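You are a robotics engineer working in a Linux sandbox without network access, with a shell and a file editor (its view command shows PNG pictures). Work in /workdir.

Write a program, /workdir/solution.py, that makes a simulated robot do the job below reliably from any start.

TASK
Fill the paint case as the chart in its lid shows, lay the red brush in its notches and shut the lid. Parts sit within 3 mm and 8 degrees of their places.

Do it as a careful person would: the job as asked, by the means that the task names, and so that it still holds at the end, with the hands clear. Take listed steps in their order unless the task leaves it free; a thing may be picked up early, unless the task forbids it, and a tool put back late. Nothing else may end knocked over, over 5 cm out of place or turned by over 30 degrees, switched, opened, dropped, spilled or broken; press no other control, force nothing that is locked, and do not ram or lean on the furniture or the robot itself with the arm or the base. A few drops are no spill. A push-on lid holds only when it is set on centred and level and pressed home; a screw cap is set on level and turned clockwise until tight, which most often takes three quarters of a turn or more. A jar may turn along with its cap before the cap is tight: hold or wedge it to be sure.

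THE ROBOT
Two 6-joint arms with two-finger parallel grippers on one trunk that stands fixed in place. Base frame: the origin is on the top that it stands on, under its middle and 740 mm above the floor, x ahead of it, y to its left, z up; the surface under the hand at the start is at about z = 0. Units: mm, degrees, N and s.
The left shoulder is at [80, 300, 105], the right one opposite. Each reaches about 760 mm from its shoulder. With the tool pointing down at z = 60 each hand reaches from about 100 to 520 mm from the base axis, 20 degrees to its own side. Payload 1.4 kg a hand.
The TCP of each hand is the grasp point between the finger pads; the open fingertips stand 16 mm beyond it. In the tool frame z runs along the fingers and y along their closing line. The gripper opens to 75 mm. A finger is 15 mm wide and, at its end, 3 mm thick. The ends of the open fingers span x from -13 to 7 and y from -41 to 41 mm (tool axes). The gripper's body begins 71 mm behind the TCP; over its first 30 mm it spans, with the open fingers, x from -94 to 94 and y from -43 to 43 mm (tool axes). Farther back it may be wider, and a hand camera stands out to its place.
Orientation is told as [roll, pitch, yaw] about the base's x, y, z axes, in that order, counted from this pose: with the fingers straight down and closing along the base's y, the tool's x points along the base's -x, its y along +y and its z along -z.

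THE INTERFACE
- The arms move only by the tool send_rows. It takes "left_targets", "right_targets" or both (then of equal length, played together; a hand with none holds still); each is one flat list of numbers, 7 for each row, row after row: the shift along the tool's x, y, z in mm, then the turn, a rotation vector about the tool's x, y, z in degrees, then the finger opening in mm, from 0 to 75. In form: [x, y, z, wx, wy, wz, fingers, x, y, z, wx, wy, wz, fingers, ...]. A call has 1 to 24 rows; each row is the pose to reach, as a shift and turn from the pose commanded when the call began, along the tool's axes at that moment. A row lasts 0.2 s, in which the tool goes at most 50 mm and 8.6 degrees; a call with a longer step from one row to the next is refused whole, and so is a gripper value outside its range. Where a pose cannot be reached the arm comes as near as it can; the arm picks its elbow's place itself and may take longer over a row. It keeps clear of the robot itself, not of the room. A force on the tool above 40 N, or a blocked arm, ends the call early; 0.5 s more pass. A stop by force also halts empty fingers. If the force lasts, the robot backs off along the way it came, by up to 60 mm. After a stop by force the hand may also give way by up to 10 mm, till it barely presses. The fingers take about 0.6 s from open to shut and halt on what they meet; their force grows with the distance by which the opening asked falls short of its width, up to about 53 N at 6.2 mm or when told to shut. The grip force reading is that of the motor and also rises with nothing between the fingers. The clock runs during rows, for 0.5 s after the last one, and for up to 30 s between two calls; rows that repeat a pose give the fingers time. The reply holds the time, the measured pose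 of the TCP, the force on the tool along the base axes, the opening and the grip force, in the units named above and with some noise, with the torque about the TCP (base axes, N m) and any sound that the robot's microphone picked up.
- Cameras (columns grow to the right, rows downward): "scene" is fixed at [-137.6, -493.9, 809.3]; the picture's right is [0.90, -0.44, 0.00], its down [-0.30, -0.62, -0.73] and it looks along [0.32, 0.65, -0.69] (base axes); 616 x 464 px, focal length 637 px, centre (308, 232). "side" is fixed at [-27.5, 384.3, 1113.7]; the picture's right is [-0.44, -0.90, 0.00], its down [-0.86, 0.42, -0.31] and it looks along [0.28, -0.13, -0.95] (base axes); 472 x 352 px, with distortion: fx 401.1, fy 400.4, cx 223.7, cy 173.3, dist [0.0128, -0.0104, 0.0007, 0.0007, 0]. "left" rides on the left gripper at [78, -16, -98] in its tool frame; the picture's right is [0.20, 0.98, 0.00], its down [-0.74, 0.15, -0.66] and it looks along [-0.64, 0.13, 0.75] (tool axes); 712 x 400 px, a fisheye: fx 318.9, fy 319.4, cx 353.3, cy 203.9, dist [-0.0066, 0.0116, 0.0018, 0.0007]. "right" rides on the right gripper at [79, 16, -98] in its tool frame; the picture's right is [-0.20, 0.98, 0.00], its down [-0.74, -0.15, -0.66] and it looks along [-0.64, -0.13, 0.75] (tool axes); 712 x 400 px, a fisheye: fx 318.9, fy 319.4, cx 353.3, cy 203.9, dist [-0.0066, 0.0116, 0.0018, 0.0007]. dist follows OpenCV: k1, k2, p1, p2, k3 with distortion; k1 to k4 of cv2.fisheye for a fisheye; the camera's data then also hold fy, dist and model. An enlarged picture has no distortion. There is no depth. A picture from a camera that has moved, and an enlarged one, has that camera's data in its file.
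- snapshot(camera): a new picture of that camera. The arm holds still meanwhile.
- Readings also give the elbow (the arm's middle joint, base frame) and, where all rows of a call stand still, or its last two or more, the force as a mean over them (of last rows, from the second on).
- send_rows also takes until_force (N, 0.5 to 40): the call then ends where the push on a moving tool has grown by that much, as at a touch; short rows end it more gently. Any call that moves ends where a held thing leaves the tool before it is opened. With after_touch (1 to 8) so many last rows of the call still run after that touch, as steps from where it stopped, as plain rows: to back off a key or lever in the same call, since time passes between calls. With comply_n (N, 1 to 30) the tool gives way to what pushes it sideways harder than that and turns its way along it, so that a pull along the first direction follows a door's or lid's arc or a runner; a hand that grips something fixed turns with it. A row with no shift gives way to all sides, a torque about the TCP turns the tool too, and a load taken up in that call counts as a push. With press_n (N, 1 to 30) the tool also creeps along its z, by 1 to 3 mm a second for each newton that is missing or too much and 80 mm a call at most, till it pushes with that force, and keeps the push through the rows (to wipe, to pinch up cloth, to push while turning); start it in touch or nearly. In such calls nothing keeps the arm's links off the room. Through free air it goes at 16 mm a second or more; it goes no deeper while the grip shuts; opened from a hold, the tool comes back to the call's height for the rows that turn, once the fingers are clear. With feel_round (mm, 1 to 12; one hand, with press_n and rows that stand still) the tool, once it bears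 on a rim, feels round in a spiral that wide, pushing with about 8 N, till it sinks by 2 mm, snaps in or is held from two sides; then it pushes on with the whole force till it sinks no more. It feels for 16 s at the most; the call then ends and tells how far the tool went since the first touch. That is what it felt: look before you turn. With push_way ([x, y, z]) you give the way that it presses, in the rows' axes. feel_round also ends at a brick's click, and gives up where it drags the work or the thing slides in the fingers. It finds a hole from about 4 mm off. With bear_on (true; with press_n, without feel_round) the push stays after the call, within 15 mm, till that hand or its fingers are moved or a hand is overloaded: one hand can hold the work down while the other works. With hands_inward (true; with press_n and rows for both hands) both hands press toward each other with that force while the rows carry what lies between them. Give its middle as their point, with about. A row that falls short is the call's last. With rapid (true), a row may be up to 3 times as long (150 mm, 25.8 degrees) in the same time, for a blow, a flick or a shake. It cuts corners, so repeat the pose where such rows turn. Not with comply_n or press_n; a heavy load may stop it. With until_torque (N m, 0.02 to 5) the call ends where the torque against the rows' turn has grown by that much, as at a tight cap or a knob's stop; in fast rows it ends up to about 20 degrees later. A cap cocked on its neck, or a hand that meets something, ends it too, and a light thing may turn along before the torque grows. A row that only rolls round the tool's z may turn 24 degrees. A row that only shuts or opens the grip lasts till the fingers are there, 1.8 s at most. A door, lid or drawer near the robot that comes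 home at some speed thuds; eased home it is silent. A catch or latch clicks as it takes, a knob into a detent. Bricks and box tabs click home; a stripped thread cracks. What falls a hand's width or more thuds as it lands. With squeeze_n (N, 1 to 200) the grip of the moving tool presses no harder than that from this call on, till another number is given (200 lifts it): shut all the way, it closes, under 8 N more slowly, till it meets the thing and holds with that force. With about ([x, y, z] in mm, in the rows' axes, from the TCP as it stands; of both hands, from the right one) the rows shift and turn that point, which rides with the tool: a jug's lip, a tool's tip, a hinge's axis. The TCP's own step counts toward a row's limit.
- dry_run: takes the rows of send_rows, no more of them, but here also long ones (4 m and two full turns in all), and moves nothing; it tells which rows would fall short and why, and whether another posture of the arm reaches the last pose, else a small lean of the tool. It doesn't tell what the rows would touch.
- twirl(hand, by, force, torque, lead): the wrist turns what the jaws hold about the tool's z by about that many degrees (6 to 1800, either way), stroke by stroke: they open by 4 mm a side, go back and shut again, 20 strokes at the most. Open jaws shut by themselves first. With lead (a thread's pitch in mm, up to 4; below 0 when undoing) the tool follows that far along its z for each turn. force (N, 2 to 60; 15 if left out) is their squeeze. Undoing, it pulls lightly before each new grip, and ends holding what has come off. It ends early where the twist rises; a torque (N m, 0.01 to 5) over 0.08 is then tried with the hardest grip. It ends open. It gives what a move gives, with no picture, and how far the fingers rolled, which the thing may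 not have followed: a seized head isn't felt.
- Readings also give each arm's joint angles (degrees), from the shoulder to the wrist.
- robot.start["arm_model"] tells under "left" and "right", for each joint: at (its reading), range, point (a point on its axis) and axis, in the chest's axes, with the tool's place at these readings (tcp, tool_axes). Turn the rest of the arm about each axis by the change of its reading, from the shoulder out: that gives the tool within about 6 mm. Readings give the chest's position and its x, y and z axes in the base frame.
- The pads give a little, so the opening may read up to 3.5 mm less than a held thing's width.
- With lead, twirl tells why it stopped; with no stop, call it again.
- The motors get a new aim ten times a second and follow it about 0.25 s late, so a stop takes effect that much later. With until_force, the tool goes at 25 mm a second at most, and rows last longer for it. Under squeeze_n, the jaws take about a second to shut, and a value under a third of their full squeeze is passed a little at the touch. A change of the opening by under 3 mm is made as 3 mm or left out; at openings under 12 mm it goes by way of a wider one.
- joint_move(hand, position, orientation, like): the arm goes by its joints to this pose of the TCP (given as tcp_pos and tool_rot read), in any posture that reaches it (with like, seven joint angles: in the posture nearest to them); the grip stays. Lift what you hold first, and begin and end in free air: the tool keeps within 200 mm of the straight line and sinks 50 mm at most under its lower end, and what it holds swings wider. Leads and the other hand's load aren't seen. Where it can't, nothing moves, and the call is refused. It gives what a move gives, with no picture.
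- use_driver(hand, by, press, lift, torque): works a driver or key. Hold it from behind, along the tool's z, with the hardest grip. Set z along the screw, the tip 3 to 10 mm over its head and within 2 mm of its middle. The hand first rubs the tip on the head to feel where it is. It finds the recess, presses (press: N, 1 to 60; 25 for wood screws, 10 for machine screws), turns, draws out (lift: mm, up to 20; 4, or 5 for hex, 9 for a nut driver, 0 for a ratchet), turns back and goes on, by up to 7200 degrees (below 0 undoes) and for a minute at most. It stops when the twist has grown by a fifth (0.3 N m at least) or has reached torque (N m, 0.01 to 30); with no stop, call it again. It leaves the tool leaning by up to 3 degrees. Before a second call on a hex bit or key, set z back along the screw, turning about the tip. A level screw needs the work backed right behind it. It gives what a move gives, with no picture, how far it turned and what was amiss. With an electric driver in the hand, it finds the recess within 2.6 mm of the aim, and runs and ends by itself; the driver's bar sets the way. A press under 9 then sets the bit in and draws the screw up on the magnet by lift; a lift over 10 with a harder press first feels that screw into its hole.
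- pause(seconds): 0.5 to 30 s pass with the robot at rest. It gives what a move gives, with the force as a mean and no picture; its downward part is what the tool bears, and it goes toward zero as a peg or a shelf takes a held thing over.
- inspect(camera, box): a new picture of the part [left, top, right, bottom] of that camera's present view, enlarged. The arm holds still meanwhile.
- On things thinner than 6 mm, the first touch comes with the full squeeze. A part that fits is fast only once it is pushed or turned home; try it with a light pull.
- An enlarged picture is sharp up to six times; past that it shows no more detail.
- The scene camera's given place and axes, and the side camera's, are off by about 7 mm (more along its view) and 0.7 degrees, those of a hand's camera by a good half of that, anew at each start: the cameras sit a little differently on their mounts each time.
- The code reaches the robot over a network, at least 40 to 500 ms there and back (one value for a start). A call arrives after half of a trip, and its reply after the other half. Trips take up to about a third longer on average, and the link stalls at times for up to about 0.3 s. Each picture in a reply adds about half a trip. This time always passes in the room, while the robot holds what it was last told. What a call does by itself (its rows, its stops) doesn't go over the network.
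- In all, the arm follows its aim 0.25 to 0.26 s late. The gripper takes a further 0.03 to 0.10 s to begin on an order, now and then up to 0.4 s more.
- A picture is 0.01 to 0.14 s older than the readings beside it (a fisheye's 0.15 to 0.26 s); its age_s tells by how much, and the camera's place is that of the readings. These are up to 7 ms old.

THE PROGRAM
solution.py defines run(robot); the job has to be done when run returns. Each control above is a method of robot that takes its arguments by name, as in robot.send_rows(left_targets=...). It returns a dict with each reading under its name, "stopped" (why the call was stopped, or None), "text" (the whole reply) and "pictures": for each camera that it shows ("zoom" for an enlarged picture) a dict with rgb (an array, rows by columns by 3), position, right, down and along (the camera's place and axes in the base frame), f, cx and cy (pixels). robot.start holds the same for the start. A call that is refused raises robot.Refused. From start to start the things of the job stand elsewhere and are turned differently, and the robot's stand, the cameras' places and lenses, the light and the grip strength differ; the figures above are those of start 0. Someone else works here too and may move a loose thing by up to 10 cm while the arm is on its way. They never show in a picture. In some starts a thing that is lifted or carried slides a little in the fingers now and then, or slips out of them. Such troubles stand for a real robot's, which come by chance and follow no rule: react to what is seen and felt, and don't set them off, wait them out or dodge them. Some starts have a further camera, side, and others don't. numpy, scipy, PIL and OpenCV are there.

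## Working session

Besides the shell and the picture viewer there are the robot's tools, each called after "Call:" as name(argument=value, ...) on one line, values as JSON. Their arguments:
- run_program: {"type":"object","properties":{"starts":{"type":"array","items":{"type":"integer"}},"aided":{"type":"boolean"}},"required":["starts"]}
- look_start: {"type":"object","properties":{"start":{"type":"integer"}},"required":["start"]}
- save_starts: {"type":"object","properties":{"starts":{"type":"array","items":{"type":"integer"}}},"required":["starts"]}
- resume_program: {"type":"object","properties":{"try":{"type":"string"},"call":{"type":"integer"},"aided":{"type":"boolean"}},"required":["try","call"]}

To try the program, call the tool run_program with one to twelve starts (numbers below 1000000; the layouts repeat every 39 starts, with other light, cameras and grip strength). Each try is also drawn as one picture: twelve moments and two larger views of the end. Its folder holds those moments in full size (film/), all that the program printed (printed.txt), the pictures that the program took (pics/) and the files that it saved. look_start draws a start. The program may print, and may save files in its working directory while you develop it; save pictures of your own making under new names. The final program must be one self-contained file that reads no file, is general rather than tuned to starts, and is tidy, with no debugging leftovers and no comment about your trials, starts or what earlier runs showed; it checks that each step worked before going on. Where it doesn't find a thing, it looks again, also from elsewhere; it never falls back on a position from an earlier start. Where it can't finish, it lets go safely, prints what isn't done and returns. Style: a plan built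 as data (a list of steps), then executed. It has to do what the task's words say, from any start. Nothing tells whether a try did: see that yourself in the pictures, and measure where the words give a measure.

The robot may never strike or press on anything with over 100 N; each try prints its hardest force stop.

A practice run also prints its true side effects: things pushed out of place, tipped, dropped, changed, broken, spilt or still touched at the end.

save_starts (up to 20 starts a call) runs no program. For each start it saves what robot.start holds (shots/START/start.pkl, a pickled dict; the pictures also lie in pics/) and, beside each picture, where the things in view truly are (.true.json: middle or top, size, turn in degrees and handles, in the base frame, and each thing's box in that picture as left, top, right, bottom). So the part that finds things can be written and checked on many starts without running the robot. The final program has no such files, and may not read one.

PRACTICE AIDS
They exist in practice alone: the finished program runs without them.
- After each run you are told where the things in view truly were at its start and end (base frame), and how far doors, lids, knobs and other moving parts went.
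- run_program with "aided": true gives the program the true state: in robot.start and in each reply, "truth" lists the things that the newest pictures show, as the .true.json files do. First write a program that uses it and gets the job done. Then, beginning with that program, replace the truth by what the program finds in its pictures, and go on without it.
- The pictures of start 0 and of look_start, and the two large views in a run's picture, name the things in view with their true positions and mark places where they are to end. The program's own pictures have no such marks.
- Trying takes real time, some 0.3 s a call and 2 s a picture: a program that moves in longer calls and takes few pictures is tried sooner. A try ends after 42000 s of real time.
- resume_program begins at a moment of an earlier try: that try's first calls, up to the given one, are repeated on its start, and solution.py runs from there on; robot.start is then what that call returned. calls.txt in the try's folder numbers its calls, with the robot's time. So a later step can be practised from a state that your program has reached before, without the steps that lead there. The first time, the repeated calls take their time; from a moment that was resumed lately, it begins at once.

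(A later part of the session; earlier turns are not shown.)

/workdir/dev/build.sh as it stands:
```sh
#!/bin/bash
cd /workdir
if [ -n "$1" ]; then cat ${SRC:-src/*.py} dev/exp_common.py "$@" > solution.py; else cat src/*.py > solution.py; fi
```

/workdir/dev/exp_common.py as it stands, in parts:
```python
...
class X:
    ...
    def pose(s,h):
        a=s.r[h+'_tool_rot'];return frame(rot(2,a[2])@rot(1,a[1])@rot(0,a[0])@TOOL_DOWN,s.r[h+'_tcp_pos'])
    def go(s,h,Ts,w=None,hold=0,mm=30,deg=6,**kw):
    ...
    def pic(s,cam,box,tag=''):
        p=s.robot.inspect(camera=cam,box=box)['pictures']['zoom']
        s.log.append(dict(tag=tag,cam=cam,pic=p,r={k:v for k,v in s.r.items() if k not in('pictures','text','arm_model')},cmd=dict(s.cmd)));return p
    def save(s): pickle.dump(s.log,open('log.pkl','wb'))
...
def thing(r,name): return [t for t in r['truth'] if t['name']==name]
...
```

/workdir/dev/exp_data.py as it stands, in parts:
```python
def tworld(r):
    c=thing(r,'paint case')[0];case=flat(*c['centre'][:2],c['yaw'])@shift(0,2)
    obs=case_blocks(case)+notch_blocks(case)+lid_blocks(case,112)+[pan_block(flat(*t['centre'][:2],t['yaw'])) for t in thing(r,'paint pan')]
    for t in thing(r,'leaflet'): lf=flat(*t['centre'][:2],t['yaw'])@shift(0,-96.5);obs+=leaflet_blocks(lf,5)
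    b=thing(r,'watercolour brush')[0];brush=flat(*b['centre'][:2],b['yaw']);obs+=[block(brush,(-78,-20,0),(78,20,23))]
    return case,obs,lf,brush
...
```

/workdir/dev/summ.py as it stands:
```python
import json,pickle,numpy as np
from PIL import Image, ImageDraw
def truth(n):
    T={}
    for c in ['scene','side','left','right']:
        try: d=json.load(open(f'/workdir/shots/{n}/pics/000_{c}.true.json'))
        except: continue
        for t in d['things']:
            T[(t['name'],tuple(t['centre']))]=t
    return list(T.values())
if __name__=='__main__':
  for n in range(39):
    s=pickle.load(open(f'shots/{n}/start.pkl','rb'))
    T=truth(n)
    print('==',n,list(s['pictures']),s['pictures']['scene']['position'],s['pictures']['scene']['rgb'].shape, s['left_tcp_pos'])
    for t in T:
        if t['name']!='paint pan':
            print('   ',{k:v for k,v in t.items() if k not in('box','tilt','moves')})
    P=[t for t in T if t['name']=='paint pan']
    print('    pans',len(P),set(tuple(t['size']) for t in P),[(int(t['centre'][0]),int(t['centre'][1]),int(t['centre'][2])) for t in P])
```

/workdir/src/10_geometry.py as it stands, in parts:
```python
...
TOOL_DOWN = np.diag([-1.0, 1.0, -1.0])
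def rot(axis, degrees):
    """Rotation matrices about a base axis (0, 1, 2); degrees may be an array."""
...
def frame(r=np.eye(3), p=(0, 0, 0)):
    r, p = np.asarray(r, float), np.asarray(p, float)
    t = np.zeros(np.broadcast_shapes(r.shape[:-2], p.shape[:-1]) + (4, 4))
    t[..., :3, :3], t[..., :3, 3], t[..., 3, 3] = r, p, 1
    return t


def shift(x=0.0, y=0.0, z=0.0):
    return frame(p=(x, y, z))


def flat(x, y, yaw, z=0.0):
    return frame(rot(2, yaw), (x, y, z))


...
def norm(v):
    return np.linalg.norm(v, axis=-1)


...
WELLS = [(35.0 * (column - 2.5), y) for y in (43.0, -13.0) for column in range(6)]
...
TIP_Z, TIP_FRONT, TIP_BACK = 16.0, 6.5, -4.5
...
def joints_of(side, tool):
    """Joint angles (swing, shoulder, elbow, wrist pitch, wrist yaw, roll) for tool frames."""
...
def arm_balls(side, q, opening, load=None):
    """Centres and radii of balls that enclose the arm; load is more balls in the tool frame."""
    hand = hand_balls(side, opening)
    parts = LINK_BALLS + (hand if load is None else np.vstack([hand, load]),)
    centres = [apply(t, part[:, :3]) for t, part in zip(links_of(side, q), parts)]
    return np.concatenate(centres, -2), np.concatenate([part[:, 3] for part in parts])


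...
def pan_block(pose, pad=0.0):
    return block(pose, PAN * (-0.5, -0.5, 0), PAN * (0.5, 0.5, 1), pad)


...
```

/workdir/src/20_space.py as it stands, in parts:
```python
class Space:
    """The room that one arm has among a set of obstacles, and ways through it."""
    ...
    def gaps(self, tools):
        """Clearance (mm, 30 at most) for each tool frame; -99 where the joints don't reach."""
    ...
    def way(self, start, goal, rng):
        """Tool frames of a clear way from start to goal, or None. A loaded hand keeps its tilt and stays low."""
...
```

```bash
cd /workdir && cat dev/casefit0.py dev/exp_data.py dev/feas.py; cat shots/0/pics/000_scene.true.json | head -c 2500; ls shots/0 shots/0/pics
```

```text
import sys,glob,pickle; sys.path.insert(0,'/workdir/dev')
for f in ['10_geometry','30_picture']: exec(open(f'/workdir/src/{f}.py').read())
np.set_printoptions(precision=2,suppress=True,linewidth=170)
log=pickle.load(open('/workdir/runs/009_start6/log.pkl','rb'))
def rpose(r,h):
    a=r[h+'_tool_rot'];return frame(rot(2,a[2])@rot(1,a[1])@rot(0,a[0])@TOOL_DOWN,r[h+'_tcp_pos'])
def hide_hand(p,T,w,grow=20):
    C=inv(p.pose)@T
    for s in(1,-1):
        for a,b in zip(FINGER,FINGER[1:]):
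            pts=np.array([(x,s*(w/2+y),z) for z,f,bk,t in(a,b) for x in(f,bk) for y in(0,t)]);p.cover(p.hidden,apply(C,pts),grow)
    p.cover(p.hidden,apply(C,grid((-96,15),(-60,60),(-55,-75))),grow)
def model(m):
    px,y0,y1,hx,hy,ix,iy0,iy1=m
    E=[rectangle_edges(px*(c-2.5),y,(hx,hy),10,5,-1) for y in(y0,y1) for c in range(6)]
    E+=[edge_points((-115,iy0,10),(-50,iy0,10),(0,-1,0),5),edge_points((-30,iy0,10),(30,iy0,10),(0,-1,0),5),edge_points((50,iy0,10),(115,iy0,10),(0,-1,0),5)]
    return np.vstack(E)
m0=np.array([35,43,-13,12.4,18.4,115,-39,73])
def fit(l,E,draw=None):
    p=Picture(l['pic']);r=l['r'];h=l['cam'];T=rpose(r,h);hide_hand(p,T,75)
    c=[t for t in r['truth'] if t['name']=='paint case'][0];case=flat(*c['centre'][:2],c['yaw'])@shift(0,2)
    img=p.rgb[...,2].copy();P0=inv(p.pose)@case;best=None
    for dx,dy in [(0,0),(8,0),(-8,0),(0,10),(0,-10),(8,10),(-8,-10),(8,-10),(-8,10)]:
        P=P0@shift(dx,dy)
        for reach in(30,20,14,10,6,4,3,3):
            at,n=edge_normals(p,P,E);ok=p.shows(at,4)
            d,w=falling_edges(p,at[ok],n[ok],reach,img)
            tg=at[ok]+d[:,None]*n[ok]
            P,miss,info=adjust(p,P,E[ok,:3],tg,n[ok],w,max(.7,reach/2.5),P0,1/np.array([15,15,10,5,5,5.])**2)
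        sc=(w*(abs(miss)<1)).sum()
        if best is None or sc>best[0]: best=(sc,P,ok,tg,n[ok],w,miss)
    return p,T,case,best
if __name__=='__main__':
    E=model(m0);res=[]
    for i,l in enumerate(log[:38]):
        p,T,case,(sc,P,ok,tg,n,w,miss)=fit(l,E)
        cam=case@inv(P);Tt=cam@inv(p.pose)@T
        print(i,int(sc),ok.sum(),'rms %.2f'%np.sqrt(np.average(np.minimum(miss**2,4),weights=w+1e-9)),to_vector(inv(T)@Tt),joints_of('right',T))
        res.append((p,P,ok,tg,n,w,T,case))
    pickle.dump([(r[1],r[6],r[7],r[0].pose) for r in res],open('/workdir/dev/fit6.pkl','wb'))
    use=[0,1,2,3,5,6,7,8,9,12]
    def resid(v):
        m=m0.copy();m[[1,2,3,4,6]]=v[:5];m[1]=43;Em=model(m);out=[]
        for k,i in enumerate(use):
            p,P,ok,tg,n,w,_,_=res[i]
            out.append(((p.project(apply(P@from_vector(v[5+6*k:11+6*k]),Em[ok,:3]))-tg)*n).sum(1)*w)
        return np.concatenate(out)
    s=least_squares(resid,np.r_[m0[[1,2,3,4,6]],np.zeros(6*len(use))],loss='cauchy',f_scale=.5);print(s.x[:5],np.median(abs(s.fun)))
def tworld(r):
    c=thing(r,'paint case')[0];case=flat(*c['centre'][:2],c['yaw'])@shift(0,2)
    obs=case_blocks(case)+notch_blocks(case)+lid_blocks(case,112)+[pan_block(flat(*t['centre'][:2],t['yaw'])) for t in thing(r,'paint pan')]
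    for t in thing(r,'leaflet'): lf=flat(*t['centre'][:2],t['yaw'])@shift(0,-96.5);obs+=leaflet_blocks(lf,5)
    b=thing(r,'watercolour brush')[0];brush=flat(*b['centre'][:2],b['yaw']);obs+=[block(brush,(-78,-20,0),(78,20,23))]
    return case,obs,lf,brush
def run(robot):
    x=X(robot);rng=np.random.default_rng(0)
    case,obs,lf,brush=tworld(robot.start)
    def space(h):
        o='left' if h=='right' else 'right'
        return Space(h,obs,x.w[h],other=arm_balls(o,joints_of(o,x.pose(o)),x.w[o]))
    def travel(h,T):
        p=space(h).way(x.cmd[h],T,rng)
        if p is None: print('no way');return False
        x.go(h,p[::-1][::2][::-1],hold=1,mm=40,deg=7);return True
    for h in ('right','left'):
        sp=space(h);n=0
        while n<14:
            T=tool(apply(case,(rng.uniform(-90,90),rng.uniform(-90,40),rng.uniform(45,140))),yaw_of(case)+90+rng.uniform(-110,110),rng.uniform(-25,15),rng.uniform(-10,10))
            if sp.gaps(T)[0]<14: continue
            cam=apply(T,(78,0,-98));d=T[:3,:3]@(-.64,0,.75);hit=apply(inv(case),cam-d*cam[2]/d[2])
            if abs(hit[0])>110 or abs(hit[1])>100: continue
            if travel(h,T): x.pic(h,[176,20,536,380],'view');n+=1
        T=tool(apply(case,(0,-10,45)),yaw_of(case)+90,-10)
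        travel(h,T)
        for ax in range(3):
            for d in (0.5,0.5,0.5,0.5,1,1,-.5,-.5,-.5,-.5,-1,-1):
                T=shift(*np.eye(3)[ax]*d)@T;x.go(h,T,hold=0)
                if h=='right' and ax<2: x.pic(h,[230,100,480,300],'step')
                print(h,ax,d,T[:3,3],x.r[h+'_tcp_pos'],x.r[h+'_joint angles'])
        if h=='right':
            for p,yaw,pitch in [((0,45,55),-30,0),((0,30,60),30,0),((-40,-30,50),90,0)]:
                T=tool(apply(brush,p),yaw_of(brush)+90+yaw,pitch)
                if space(h).gaps(T)[0]>10 and travel(h,T): x.pic(h,[176,20,536,380],'brush')
            travel(h,tool([330,-330,150],0,-10))
    T=tool(apply(lf,(-10,-25,190)),yaw_of(lf)+90,-25)
    print(space('left').gaps(T))
    if travel('left',T):
        x.pic('left',[176,20,536,380],'leaf')
        for b in ([320,150,400,230],[320,190,400,270]): x.pic('left',b,'leaf')
    x.save()
import sys; sys.path.insert(0,'/workdir/dev')
exec(open('/workdir/src/10_geometry.py').read())
from summ import truth
import time
NL=sum(len(b) for b in LINK_BALLS)
def clearance(side,T,opening,obs,load=None):
    q=joints_of(side,T);ok=joint_room(q)>1.5;out=np.full(len(T),-99.)
    if not ok.any(): return out
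    c,r=arm_balls(side,q[ok],opening,load)
    tip=apply(T[ok],[(0,0,16)]);r=r+0.05*np.maximum(norm(c-tip)-15,0)
    d=c[...,2].copy()
    for o in obs: d=np.minimum(d,o.distance(c))
    for o in TRUNK: d[:,NL-4:]=np.minimum(d[:,NL-4:],o.distance(c[:,NL-4:]))
    out[ok]=(d-r).min(-1);return out
def grasp(k,pitch,extra=0,lean=0):
    R=rot(2,90*k+extra)@rot(1,pitch)@rot(0,lean)@TOOL_DOWN
    tips=np.array([(TIP_FRONT,0,16),(TIP_BACK,0,16),(-13,0,6)])@R.T
    mid=np.array([-1,0,12.])@R.T
    return frame(R,(-mid[0],-mid[1],7.5-tips[:,2].min()))
PITCH=np.arange(-45,46,5)
G=np.array([grasp(k,p) for k in range(4) for p in PITCH]).reshape(4,-1,4,4)
def world(n):
    T=truth(n);c=[t for t in T if t['name']=='paint case'][0]
    case=flat(*c['centre'][:2],c['yaw'])@shift(0,2)
    pans=[flat(*t['centre'][:2],t['yaw']) for t in T if t['name']=='paint pan']
    lf=[flat(*t['centre'][:2],t['yaw'])@shift(0,-96.5) for t in T if t['name']=='leaflet']
    b=[t for t in T if t['name']=='watercolour brush'][0]
    return case,pans,lf[0] if lf else None,flat(*b['centre'][:2],b['yaw'])
if __name__=='__main__':
  for n in range(39):
    case,pans,lf,brush=world(n)
    base=case_blocks(case)+notch_blocks(case)+(leaflet_blocks(lf,0) if lf is not None else [])+[block(brush,(-78,-5,10),(78,5,23)),block(brush,(-45,-20,0),(45,20,20))]
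    lid=lid_blocks(case,112)
    def opts(side,P,obs,extra):
        return np.array([clearance(side,P@G[k],(36 if k%2==0 else 24)+extra,obs) for k in range(4)])>0.5
    s=''
    for w in WELLS:
        others=[pan_block(case@shift(*v,4)) for v in WELLS if v!=w]
        o={h:opts(h,case@shift(*w,4),base+lid+others,4) for h in SIDE}
        def d(h):
            a=o[h].any(0)
            return '--' if not a.any() else '%2d'%abs(PITCH[a]).min()
        s+=d('left')+'/'+d('right')+' '
    bad=[]
    for i,P in enumerate(pans):
        others=[pan_block(p) for j,p in enumerate(pans) if j!=i]
        m=[min([abs(PITCH[a]).min() for a in [opts(h,P,base+l+others,12).any(0) for h in SIDE] if a.any()],default=None) for l in (lid,[])]
        if m[0] is None or m[0]>30: bad.append((np.round(apply(inv(case),P[:3,3])[:2]).astype(int).tolist(),m[0] and int(m[0]),m[1] and int(m[1])))
    print('%2d'%n,s,bad)
{"time_s": 0.0, "things": [{"name": "paint case", "centre": [355.0, 184.0, 9.0], "size": [244.0, 164.0, 18.0], "yaw": -176.0, "tilt": 0, "foot_top_z": [0.0, 18.0], "box": [308, 198, 453, 304]}, {"name": "paint pan", "centre": [292.0, -125.0, 8.0], "size": [24.0, 36.0, 15.0], "yaw": 15.0, "tilt": 0, "foot_top_z": [0.0, 15.0], "box": [449, 380, 481, 411]}, {"name": "paint pan", "centre": [248.0, 35.0, 8.0], "size": [24.0, 36.0, 15.0], "yaw": 87.0, "tilt": 0, "foot_top_z": [0.0, 15.0], "box": [368, 316, 395, 338]}, {"name": "paint pan", "centre": [218.0, 352.0, 8.0], "size": [24.0, 36.0, 15.0], "yaw": 11.0, "tilt": 0, "foot_top_z": [0.0, 15.0], "box": [272, 204, 293, 224]}, {"name": "paint pan", "centre": [152.0, 100.0, 8.0], "size": [24.0, 36.0, 15.0], "yaw": -29.0, "tilt": 0, "foot_top_z": [0.0, 15.0], "box": [301, 307, 317, 330]}, {"name": "paint pan", "centre": [297.0, 405.0, 8.0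], "size": [24.0, 36.0, 15.0], "yaw": -96.0, "tilt": 0, "foot_top_z": [0.0, 15.0], "box": [297, 179, 318, 194]}, {"name": "paint pan", "centre": [297.0, 313.0, 8.0], "size": [24.0, 36.0, 15.0], "yaw": -7.0, "tilt": 0, "foot_top_z": [0.0, 15.0], "box": [319, 204, 338, 224]}, {"name": "paint pan", "centre": [266.0, 557.0, 8.0], "size": [24.0, 36.0, 15.0], "yaw": 51.0, "tilt": 0, "foot_top_z": [0.0, 15.0], "box": [262, 145, 273, 157]}, {"name": "paint pan", "centre": [413.0, -33.0, 8.0], "size": [24.0, 36.0, 15.0], "yaw": -74.0, "tilt": 0, "foot_top_z": [0.0, 15.0], "box": [479, 309, 506, 334]}, {"name": "paint pan", "centre": [230.0, -91.0, 8.0], "size": [24.0, 36.0, 15.0], "yaw": 142.0, "tilt": 0, "foot_top_z": [0.0, 15.0], "box": [406, 379, 425, 408]}, {"name": "paint pan", "centre": [408.0, -165.0, 8.0], "size": [24.0, 36.0, 15.0], "yaw": -97.0, "tilt": 0, "foot_top_z": [0.0, 15.0]}, {"name": "paint pan", "centre": [257.0, 463.0, 8.0], "size": [24.0, 36.0, 15.0], "yaw": -90.0, "tilt": 0, "foot_top_z": [0.0, 15.0], "box": [267, 168, 288, 184]}, {"name": "paint pan", "centre": [203.0, 581.0, 8.0], "size": [24.0, 36.0, 15.0], "yaw": -109.0, "tilt": 0, "foot_top_z": [0.0, 15.0]}, {"name": "watercolour brush", "centre": [319.0, 0.0, 18.0], "size": [156.0, 9.0, 9.0], "yaw": -114.0, "tilt": 0, "foot_top_z": [14.0, 23.0], "box": [422, 285, 442, 364]}, {"name": "paint case lid", "centre": [364.0, 61.0, 84.0], "handles": [[367.0, 30.0, 165.0]], "moves": "turns", "axis": [1.0, 0.07, 0.0], "pivot": [361.0, 104.0, 12.0], "now": 112.0, "shut_open": [0.0, 112.0], "box": [359, 203, 522, 309]}, {shots/0:
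pics
start.pkl

shots/0/pics:
000_left.json
000_left.png
000_left.true.json
000_right.json
000_right.png
000_right.true.json
000_scene.json
000_scene.png
000_scene.true.json
000_side.json
000_side.png
000_side.true.json
```

View /workdir/start0/pics/000_scene.png

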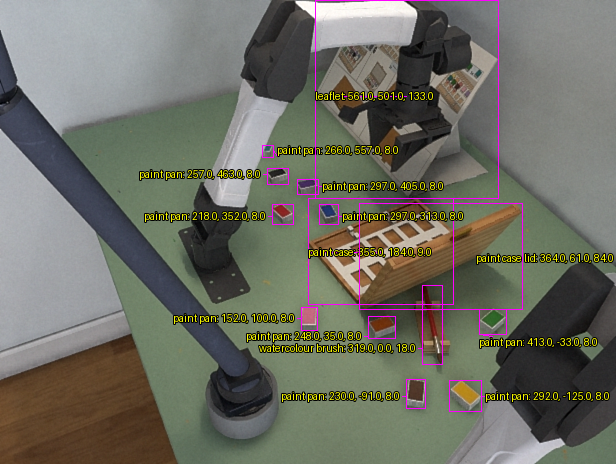

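```bash
cd /workdir && ls runs/009_start6/pics | head -80 | tr '\n' ' '; python3 - <<'E'
import pickle,numpy as np
from PIL import Image
log=pickle.load(open('runs/009_start6/log.pkl','rb'))
ims=[Image.fromarray(np.asarray(log[i]['pic']['rgb'],np.uint8)) for i in (2,14,38,40)]
M=Image.new('RGB',(1424,1424))
for k,i in enumerate(ims): M.paste(i,((k%2)*712,(k//2)*712))
M.save('view/m.png')
E
```

```text
000_left.json 000_left.png 000_right.json 000_right.png 000_scene.json 000_scene.png 000_side.json 000_side.png 003_zoom.json 003_zoom.png 005_zoom.json 005_zoom.png 008_zoom.json 008_zoom.png 012_zoom.json 012_zoom.png 015_zoom.json 015_zoom.png 017_zoom.json 017_zoom.png 020_zoom.json 020_zoom.png 022_zoom.json 022_zoom.png 024_zoom.json 024_zoom.png 028_zoom.json 028_zoom.png 032_zoom.json 032_zoom.png 034_zoom.json 034_zoom.png 037_zoom.json 037_zoom.png 039_zoom.json 039_zoom.png 043_zoom.json 043_zoom.png 045_zoom.json 045_zoom.png 047_zoom.json 047_zoom.png 049_zoom.json 049_zoom.png 051_zoom.json 051_zoom.png 054_zoom.json 054_zoom.png 056_zoom.json 056_zoom.png 058_zoom.json 058_zoom.png 060_zoom.json 060_zoom.png 062_zoom.json 062_zoom.png 065_zoom.json 065_zoom.png 067_zoom.json 067_zoom.png 069_zoom.json 069_zoom.png 071_zoom.json 071_zoom.png 073_zoom.json 073_zoom.png 075_zoom.json 075_zoom.png 078_zoom.json 078_zoom.png 080_zoom.json 080_zoom.png 082_zoom.json 082_zoom.png 084_zoom.json 084_zoom.png 086_zoom.json 086_zoom.png 089_zoom.json 089_zoom.png 
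```

View /workdir/view/m.png

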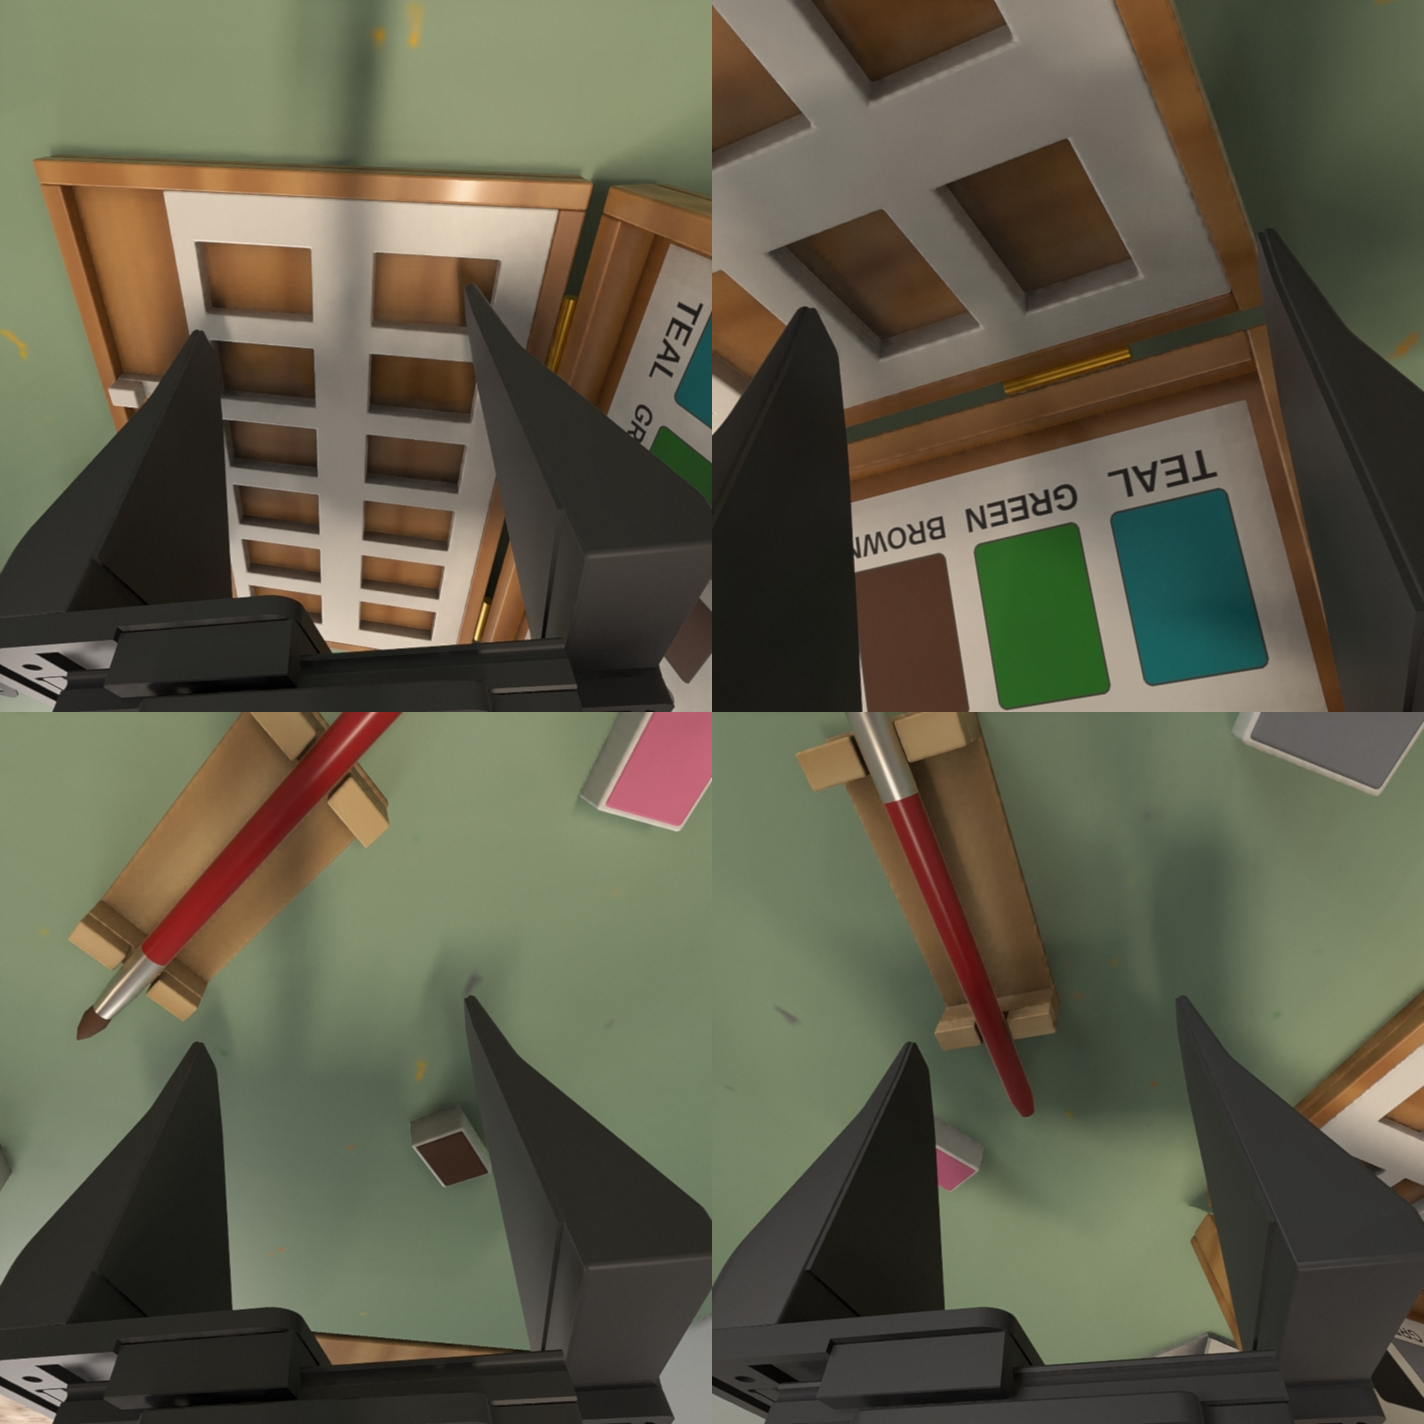

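```bash
cd /workdir && python3 - <<'E'
import sys; sys.path.insert(0,'dev')
from summ import truth
out=[]
for n in range(39):
    T=truth(n);c=[t for t in T if t['name']=='paint case'][0]
    out.append('%d:(%d,%d,%d)'%(n,c['centre'][0],c['centre'][1],c['yaw']))
print(' '.join(out))
names=set(t['name'] for n in range(39) for t in truth(n));print(names)
for t in truth(3): print({k:v for k,v in t.items() if k not in('box','tilt','size','foot_top_z')})
E
cat > dev/exp_pick.py <<'E'
def grasp(k,pitch,low=7.5):
    R=rot(2,90*k)@rot(1,pitch)@TOOL_DOWN
    tips=np.array([(TIP_FRONT,0,16),(TIP_BACK,0,16),(-13,0,6)])@R.T
    mid=np.array([-1,0,12.])@R.T
    return frame(R,(-mid[0],-mid[1],low-tips[:,2].min()))
def run(robot):
    x=X(robot);rng=np.random.default_rng(0)
    print([k for k in robot.start])
    case,obs,lf,brush=tworld(robot.start)
    pans=[flat(*t['centre'][:2],t['yaw']) for t in thing(robot.start,'paint pan')]
    def space(h,ob=None,load=None):
        o='left' if h=='right' else 'right'
        return Space(h,obs if ob is None else ob,x.w[h],load,other=arm_balls(o,joints_of(o,x.pose(o)),x.w[o]))
    def travel(h,T,load=None):
        p=space(h,None,load).way(x.cmd[h],T,rng)
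        if p is None: print('no way');return False
        x.go(h,p[::-1][::2][::-1],hold=1,mm=40,deg=7);return True
    h='right';n=0
    for P,w in zip(sorted(pans,key=lambda p:norm(p[:2,3]-(300,-250))),[11,9,10,8,5]):
        well=case@shift(*WELLS[w],4);pitch=[0,-10,-20,10,0][n]
        obs=[o for o in obs if not(isinstance(o,Box) and norm(o.pose[:2,3]-P[:2,3])<1)]
        opts=[]
        for k,k2 in itertools.product(range(4),range(4)):
            if k%2==k2%2==n%2:
                x.w[h]=52;s=space(h);a,b=P@grasp(k,pitch),well@grasp(k2,pitch)
                x.w[h]=30;g=min(s.gaps([a,shift(0,0,50)@a]).min(),space(h).gaps([shift(0,0,5)@b,shift(0,0,40)@b]).min())
                if g>0: opts.append((-abs(joints_of(h,a)[5])-abs(joints_of(h,b)[5]),k,k2))
        x.w[h]=60
        if not opts: continue
        _,k,k2=max(opts);a,b=P@grasp(k,pitch),well@grasp(k2,pitch);n+=1
        if not travel(h,shift(0,0,45)@a): continue
        x.pic(h,[230,100,480,350],'above')
        x.go(h,shift(0,0,15)@a,hold=1);x.pic(h,[230,100,480,350],'near')
        x.go(h,shift(0,0,2)@a,hold=1);x.pic(h,[230,100,480,350],'at')
        r=x.go(h,x.cmd[h],w=0,squeeze_n=15);print('grip',r[h+'_width'],r[h+'_grip_force']);x.pic(h,[230,100,480,350],'shut')
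        x.go(h,shift(0,0,40)@a,hold=1);x.pic(h,[230,100,480,350],'lifted')
        x.w[h]=r[h+'_width'];p=space(h).way(x.cmd[h],shift(0,0,30)@b,rng);x.w[h]=0
        x.go(h,p[::-1][::2][::-1],hold=1,mm=40,deg=7);x.pic(h,[230,100,480,350],'hover')
        x.go(h,shift(0,0,16)@b,hold=1);x.pic(h,[230,100,480,350],'low');x.pic(h,[176,20,536,380],'low wide')
        r=x.go(h,shift(0,0,-3)@b,hold=1,until_force=5);print(r['text']);x.pic(h,[230,100,480,350],'touch')
        r=x.go(h,x.cmd[h],w=r[h+'_width']+8,hold=1);x.pic(h,[230,100,480,350],'open')
        x.go(h,shift(0,0,35)@b,hold=1);x.pic(h,[230,100,480,350],'left')
        obs.append(pan_block(well@shift(0,0,6)))
        if n==3: break
    x.save()
E
sed -n '1,6p' dev/exp_data.py > dev/exp_world.py; dev/build.sh dev/exp_world.py dev/exp_pick.py
```

```text
0:(355,184,-176) 1:(400,-42,-178) 2:(242,110,-126) 3:(343,74,-91) 4:(368,-38,-93) 5:(367,138,8) 6:(340,14,-93) 7:(440,-37,149) 8:(345,-107,-98) 9:(362,-108,-91) 10:(298,160,-90) 11:(301,71,-91) 12:(339,166,-90) 13:(354,224,170) 14:(294,-176,-90) 15:(285,-9,-74) 16:(327,157,-94) 17:(521,-66,-179) 18:(339,89,-87) 19:(463,85,-174) 20:(326,-85,-89) 21:(442,-56,6) 22:(502,-42,167) 23:(283,-49,179) 24:(394,153,161) 25:(395,144,178) 26:(345,-123,-91) 27:(357,-121,-88) 28:(353,-49,167) 29:(345,-142,-88) 30:(343,199,-89) 31:(342,-141,-93) 32:(338,206,-179) 33:(301,201,-144) 34:(326,-19,-93) 35:(282,85,-131) 36:(438,-31,-13) 37:(498,2,-90) 38:(294,74,-87)
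{'leaflet', 'paint case lid', 'paint pan', 'watercolour brush', 'brush rest', 'paint case'}
{'name': 'paint case', 'centre': [343.0, 74.0, 9.0], 'yaw': -91.0}
{'name': 'paint pan', 'centre': [524.0, 55.0, 8.0], 'yaw': -150.0}
{'name': 'paint pan', 'centre': [207.0, 175.0, 8.0], 'yaw': -108.0}
{'name': 'paint pan', 'centre': [310.0, 330.0, 8.0], 'yaw': -165.0}
{'name': 'paint pan', 'centre': [106.0, -95.0, 8.0], 'yaw': 93.0}
{'name': 'paint pan', 'centre': [281.0, 271.0, 8.0], 'yaw': -130.0}
{'name': 'paint pan', 'centre': [500.0, -62.0, 8.0], 'yaw': -108.0}
{'name': 'paint pan', 'centre': [153.0, 258.0, 8.0], 'yaw': 52.0}
{'name': 'paint pan', 'centre': [186.0, -248.0, 8.0], 'yaw': 154.0}
{'name': 'paint pan', 'centre': [315.0, -329.0, 8.0], 'yaw': 156.0}
{'name': 'paint pan', 'centre': [584.0, -86.0, 8.0], 'yaw': 177.0}
{'name': 'paint pan', 'centre': [225.0, 430.0, 8.0], 'yaw': -103.0}
{'name': 'paint pan', 'centre': [398.0, 256.0, 8.0], 'yaw': -145.0}
{'name': 'watercolour brush', 'centre': [411.0, -145.0, 18.0], 'yaw': -95.0}
{'name': 'brush rest', 'centre': [411.0, -145.0, 10.0], 'yaw': -95.0}
{'name': 'leaflet', 'centre': [591.0, 381.0, 133.0], 'yaw': -83.0}
```

Call:
run_program(starts=[9], aided=true)

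```text
start 9: the program crashed; ended at 0 s after 0 calls; force stops 0; side effects: none; picture: runs/010_start9/film.png
truly, at the start (base frame, mm): paint case middle [362.0, -108.0, 9.0], turned -91.0 degrees; paint pan middle [562.0, -318.0, 8.0], turned 177.0 degrees; paint pan middle [340.0, -507.0, 8.0], turned 101.0 degrees; paint pan middle [90.0, 6.0, 8.0], turned 73.0 degrees; paint pan middle [198.0, -285.0, 8.0], turned -55.0 degrees; paint pan middle [188.0, -66.0, 8.0], turned 48.0 degrees; paint pan middle [191.0, 174.0, 8.0], turned -151.0 degrees; paint pan middle [332.0, 240.0, 8.0], turned 48.0 degrees; paint pan middle [192.0, -467.0, 8.0], turned -38.0 degrees; paint pan middle [186.0, -134.0, 8.0], turned 177.0 degrees; paint pan middle [517.0, -125.0, 8.0], turned -26.0 degrees; paint pan middle [270.0, 84.0, 8.0], turned 36.0 degrees; paint pan middle [420.0, 71.0, 8.0], turned -168.0 degrees; watercolour brush middle [389.0, -341.0, 18.0], turned -83.0 degrees; brush rest middle [389.0, -341.0, 10.0], turned -83.0 degrees; paint case lid middle [485.0, -111.0, 84.0], turned to 112.0 degrees (shut 0.0, open 112.0)
truly, at the end (base frame, mm): paint case middle [362.0, -108.0, 9.0], turned -91.0 degrees; paint pan middle [562.0, -318.0, 8.0], turned 177.0 degrees; paint pan middle [340.0, -507.0, 8.0], turned 101.0 degrees; paint pan middle [90.0, 6.0, 8.0], turned 73.0 degrees; paint pan middle [198.0, -285.0, 8.0], turned -55.0 degrees; paint pan middle [188.0, -66.0, 8.0], turned 48.0 degrees; paint pan middle [191.0, 174.0, 8.0], turned -151.0 degrees; paint pan middle [332.0, 240.0, 8.0], turned 48.0 degrees; paint pan middle [192.0, -467.0, 8.0], turned -38.0 degrees; paint pan middle [186.0, -134.0, 8.0], turned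 177.0 degrees; paint pan middle [517.0, -125.0, 8.0], turned -26.0 degrees; paint pan middle [270.0, 84.0, 8.0], turned 36.0 degrees; paint pan middle [420.0, 71.0, 8.0], turned -168.0 degrees; watercolour brush middle [389.0, -341.0, 18.0], turned -83.0 degrees; brush rest middle [389.0, -341.0, 10.0], turned -83.0 degrees; paint case lid middle [485.0, -111.0, 84.0], turned to 112.0 degrees (shut 0.0, open 112.0)
truly, parts that move: paint case lid turns from 0 (shut) to 112 (open) degrees: 112 at the start, 112 to 112 on the way, 112 at the end
['stopped', 'text', 'clock', 'left_tcp_pos', 'left_tool_rot', 'left_ft_force', 'left_wrist_torque', 'left_width', 'left_grip_force', 'left_joint angles', 'left_elbow', 'right_tcp_pos', 'right_tool_rot', 'right_ft_force', 'right_wrist_torque', 'right_width', 'right_grip_force', 'right_joint angles', 'right_elbow', 'chest position', 'chest axes', 'head pan, tilt', 'truth', 'pictures', 'arm_model']
Traceback (most recent call last):
  File "solution.py", line 595, in run
    case,obs,lf,brush=tworld(robot.start)
                      ~~~~~~^^^^^^^^^^^^^
  File "solution.py", line 586, in tworld
    return case,obs,lf,brush
                    ^^
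UnboundLocalError: cannot access local variable 'lf' where it is not associated with a value
```

```bash
cd /workdir && sed -i 's/^def tworld(r):/def tworld(r):\n    lf=None/' dev/exp_world.py && dev/build.sh dev/exp_world.py dev/exp_pick.py
```

```text
(no output)
```

Call:
run_program(starts=[9], aided=true)

```text
start 9: the program ran to its end; ended at 55 s after 63 calls; force stops 0; side effects: none; picture: runs/011_start9/film.png
truly, at the start (base frame, mm): paint case middle [362.0, -108.0, 9.0], turned -91.0 degrees; paint pan middle [562.0, -318.0, 8.0], turned 177.0 degrees; paint pan middle [340.0, -507.0, 8.0], turned 101.0 degrees; paint pan middle [90.0, 6.0, 8.0], turned 73.0 degrees; paint pan middle [198.0, -285.0, 8.0], turned -55.0 degrees; paint pan middle [188.0, -66.0, 8.0], turned 48.0 degrees; paint pan middle [191.0, 174.0, 8.0], turned -151.0 degrees; paint pan middle [332.0, 240.0, 8.0], turned 48.0 degrees; paint pan middle [192.0, -467.0, 8.0], turned -38.0 degrees; paint pan middle [186.0, -134.0, 8.0], turned 177.0 degrees; paint pan middle [517.0, -125.0, 8.0], turned -26.0 degrees; paint pan middle [270.0, 84.0, 8.0], turned 36.0 degrees; paint pan middle [420.0, 71.0, 8.0], turned -168.0 degrees; watercolour brush middle [389.0, -341.0, 18.0], turned -83.0 degrees; brush rest middle [389.0, -341.0, 10.0], turned -83.0 degrees; paint case lid middle [485.0, -111.0, 84.0], turned to 112.0 degrees (shut 0.0, open 112.0)
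truly, at the end (base frame, mm): paint case middle [362.0, -108.0, 9.0], turned -91.0 degrees; paint pan middle [562.0, -318.0, 8.0], turned 177.0 degrees; paint pan middle [340.0, -507.0, 8.0], turned 101.0 degrees; paint pan middle [90.0, 6.0, 8.0], turned 73.0 degrees; paint pan middle [347.0, -195.0, 17.0], turned 89.0 degrees; paint pan middle [350.0, -160.0, 17.0], turned 88.0 degrees; paint pan middle [191.0, 174.0, 8.0], turned -151.0 degrees; paint pan middle [332.0, 240.0, 8.0], turned 48.0 degrees; paint pan middle [192.0, -467.0, 8.0], turned -38.0 degrees; paint pan middle [346.0, -122.0, 17.0], turned 88.0 degrees; paint pan middle [517.0, -125.0, 8.0], turned -26.0 degrees; paint pan middle [270.0, 84.0, 8.0], turned 36.0 degrees; paint pan middle [420.0, 71.0, 8.0], turned -168.0 degrees; watercolour brush middle [389.0, -341.0, 18.0], turned -83.0 degrees; paint case lid middle [485.0, -111.0, 84.0], turned to 112.0 degrees (shut 0.0, open 112.0); brush rest middle [389.0, -341.0, 10.0], turned -83.0 degrees
truly, parts that move: paint case lid turns from 0 (shut) to 112 (open) degrees: 112 at the start, 112 to 112 on the way, 112 at the end

chest position: [-0.1, 0.0, 104.9]
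chest axes: [[1.0, 0.0, 0.0], [0.0, 1.0, 0.0], [0.0, 0.0, 1.0]]
head pan, tilt: [-10.7, 61.3]
stopped in row 1 (right hand): the force on the tool changed by as much as was asked; the commanded pose now lies on the row's line, as far along as the tool got
grip 23.4 14.7
STOP stopped in row 1 (right hand): the force on the tool changed by as much as was asked; the commanded pose now lies on the row's line, as far along as the tool got
clock: 35.0
left_tcp_pos: [398.3, 297.2, 131.5]
left_tool_rot: [-0.2, -0.1, 0.2]
left_ft_force: [-0.1, 0.1, 0.2]
left_wrist_torque: [0.03, 0.02, 0.0]
left_width: 74.9
left_grip_force: 0.1
left_joint angles: [0.3, 24.9, 0.0, 72.6, 82.4, 89.8, 0.5]
left_elbow: [191.2, 298.7, 344.2]
right_tcp_pos: [348.1, -124.8, 35.3]
right_tool_rot: [0.5, -10.0, -0.6]
right_ft_force: [-3.7, -1.6, 0.2]
right_wrist_torque: [0.06, 0.0, 0.02]
right_width: 23.4
right_grip_force: 14.3
right_joint angles: [29.8, 17.1, 0.0, 104.6, 49.5, 94.6, 30.0]
right_elbow: [145.0, -251.0, 356.9]
right joints allow a turn about the tool's z of: [90.0, -150.0]
chest position: [-0.1, 0.0, 104.9]
chest axes: [[1.0, 0.0, 0.0], [0.0, 1.0, 0.0], [0.0, 0.0, 1.0]]
head pan, tilt: [-10.7, 61.3]
stopped in row 1 (right hand): the force on the tool changed by as much as was asked; the commanded pose now lies on the row's line, as far along as the tool got
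grip 35.3 10.1
STOP stopped in row 1 (right hand): the force on the tool changed by as much as was asked; the commanded pose now lies on the row's line, as far along as the tool got
clock: 52.7
left_tcp_pos: [398.3, 297.2, 131.5]
left_tool_rot: [-0.2, -0.1, 0.3]
left_ft_force: [0.3, -0.3, -0.5]
left_wrist_torque: [-0.02, 0.01, 0.0]
left_width: 74.9
left_grip_force: 0.1
left_joint angles: [0.3, 24.9, 0.0, 72.6, 82.4, 89.8, 0.5]
left_elbow: [191.2, 298.7, 344.2]
right_tcp_pos: [348.5, -165.9, 35.5]
right_tool_rot: [0.0, -19.8, 88.5]
right_ft_force: [-3.7, -1.2, 0.5]
right_wrist_torque: [-0.01, 0.04, 0.02]
right_width: 35.3
right_grip_force: 10.0
right_joint angles: [22.5, 9.5, 0.0, 114.0, 48.0, 72.0, -64.6]
right_elbow: [119.1, -276.2, 365.1]
right joints allow a turn about the tool's z of: [190.0, -50.0]
chest position: [-0.1, 0.0, 104.9]
chest axes: [[1.0, 0.0, 0.0], [0.0, 1.0, 0.0], [0.0, 0.0, 1.0]]
head pan, tilt: [-10.7, 61.3]
stopped in row 1 (right hand): the force on the tool changed by as much as was asked; the commanded pose now lies on the row's line, as far along as the tool got
```

```bash
cd /workdir && cat > dev/logmont.py <<'E'
import sys,pickle,numpy as np
from PIL import Image,ImageDraw
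log=pickle.load(open(sys.argv[1]+'/log.pkl','rb'));cols=int(sys.argv[2]);w=int(sys.argv[3]);idx=[int(a) for a in sys.argv[4:]]
rows=-(-len(idx)//cols);M=Image.new('RGB',(cols*w,rows*w))
for k,i in enumerate(idx):
    im=Image.fromarray(np.asarray(log[i]['pic']['rgb'],np.uint8));s=w/max(im.size);im=im.resize((int(im.size[0]*s),int(im.size[1]*s)),Image.LANCZOS)
    ImageDraw.Draw(im).text((4,4),f"{i} {log[i]['tag']}",fill='yellow');M.paste(im,((k%cols)*w,(k//cols)*w))
M.save('/workdir/view/m.png')
E
python3 dev/logmont.py runs/011_start9 3 500 11 14 15 17 18 22 25 28 31
```

```text
(no output)
```

View /workdir/view/m.png

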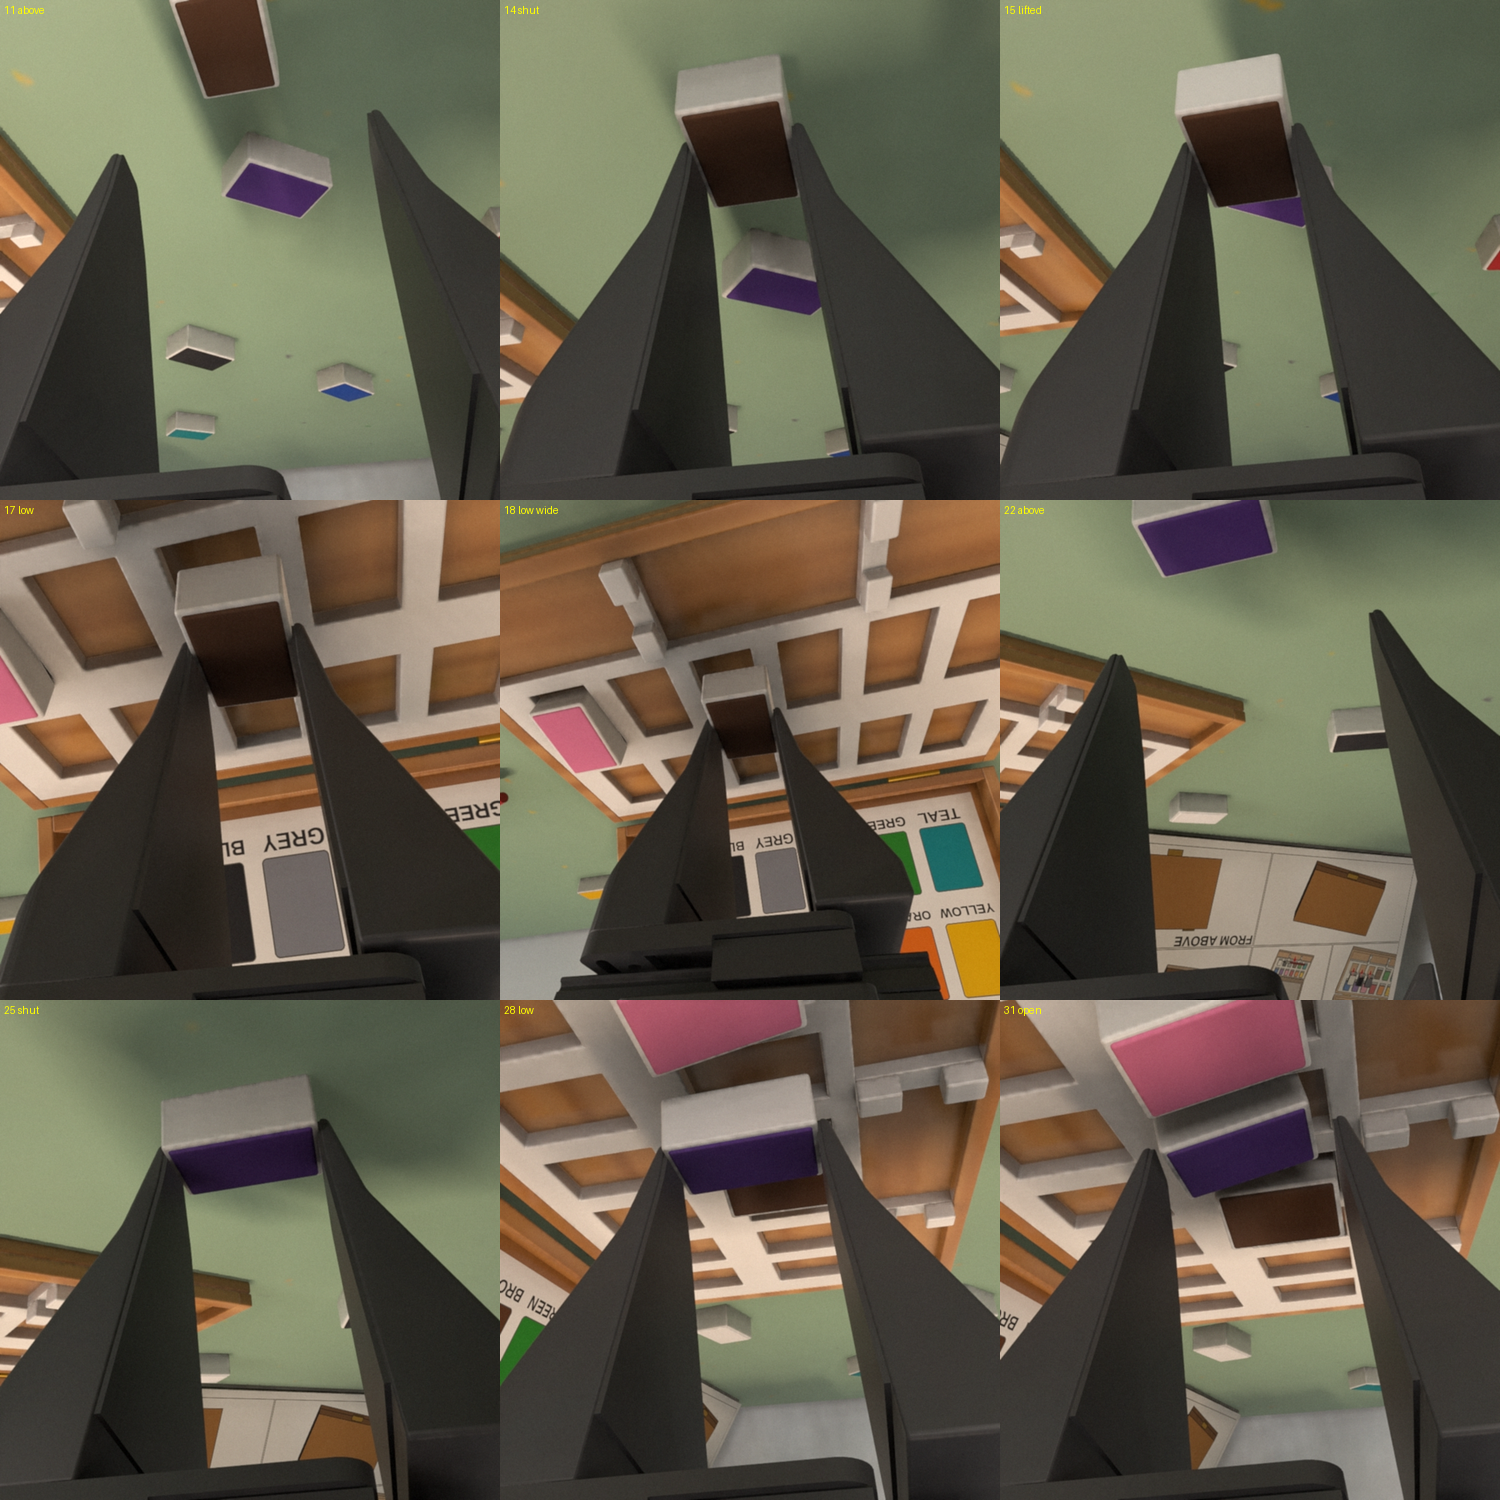

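```bash
cd /workdir && python3 - <<'E'
import pickle,numpy as np
from PIL import Image
log=pickle.load(open('runs/011_start9/log.pkl','rb'))
print([ (k,v) for k,v in log[15]['pic'].items() if k!='rgb'])
M=Image.new('RGB',(1400,700))
M.paste(Image.fromarray(np.asarray(log[15]['pic']['rgb'],np.uint8)).crop((220,55,480,315)).resize((700,700),Image.BICUBIC),(0,0))
M.paste(Image.fromarray(np.asarray(log[31]['pic']['rgb'],np.uint8)).crop((120,0,520,400)).resize((700,700),Image.BICUBIC),(700,0))
M.save('view/m.png')
E
```

```text
[('position', array([ 167.6, -233.5,  146. ])), ('right', array([-0.9678,  0.2493,  0.0345])), ('down', array([0.182 , 0.5984, 0.7803])), ('along', array([ 0.1739,  0.7614, -0.6245])), ('f', 794.8), ('cx', 350.4), ('cy', 289.8), ('age_s', 0.241)]
```

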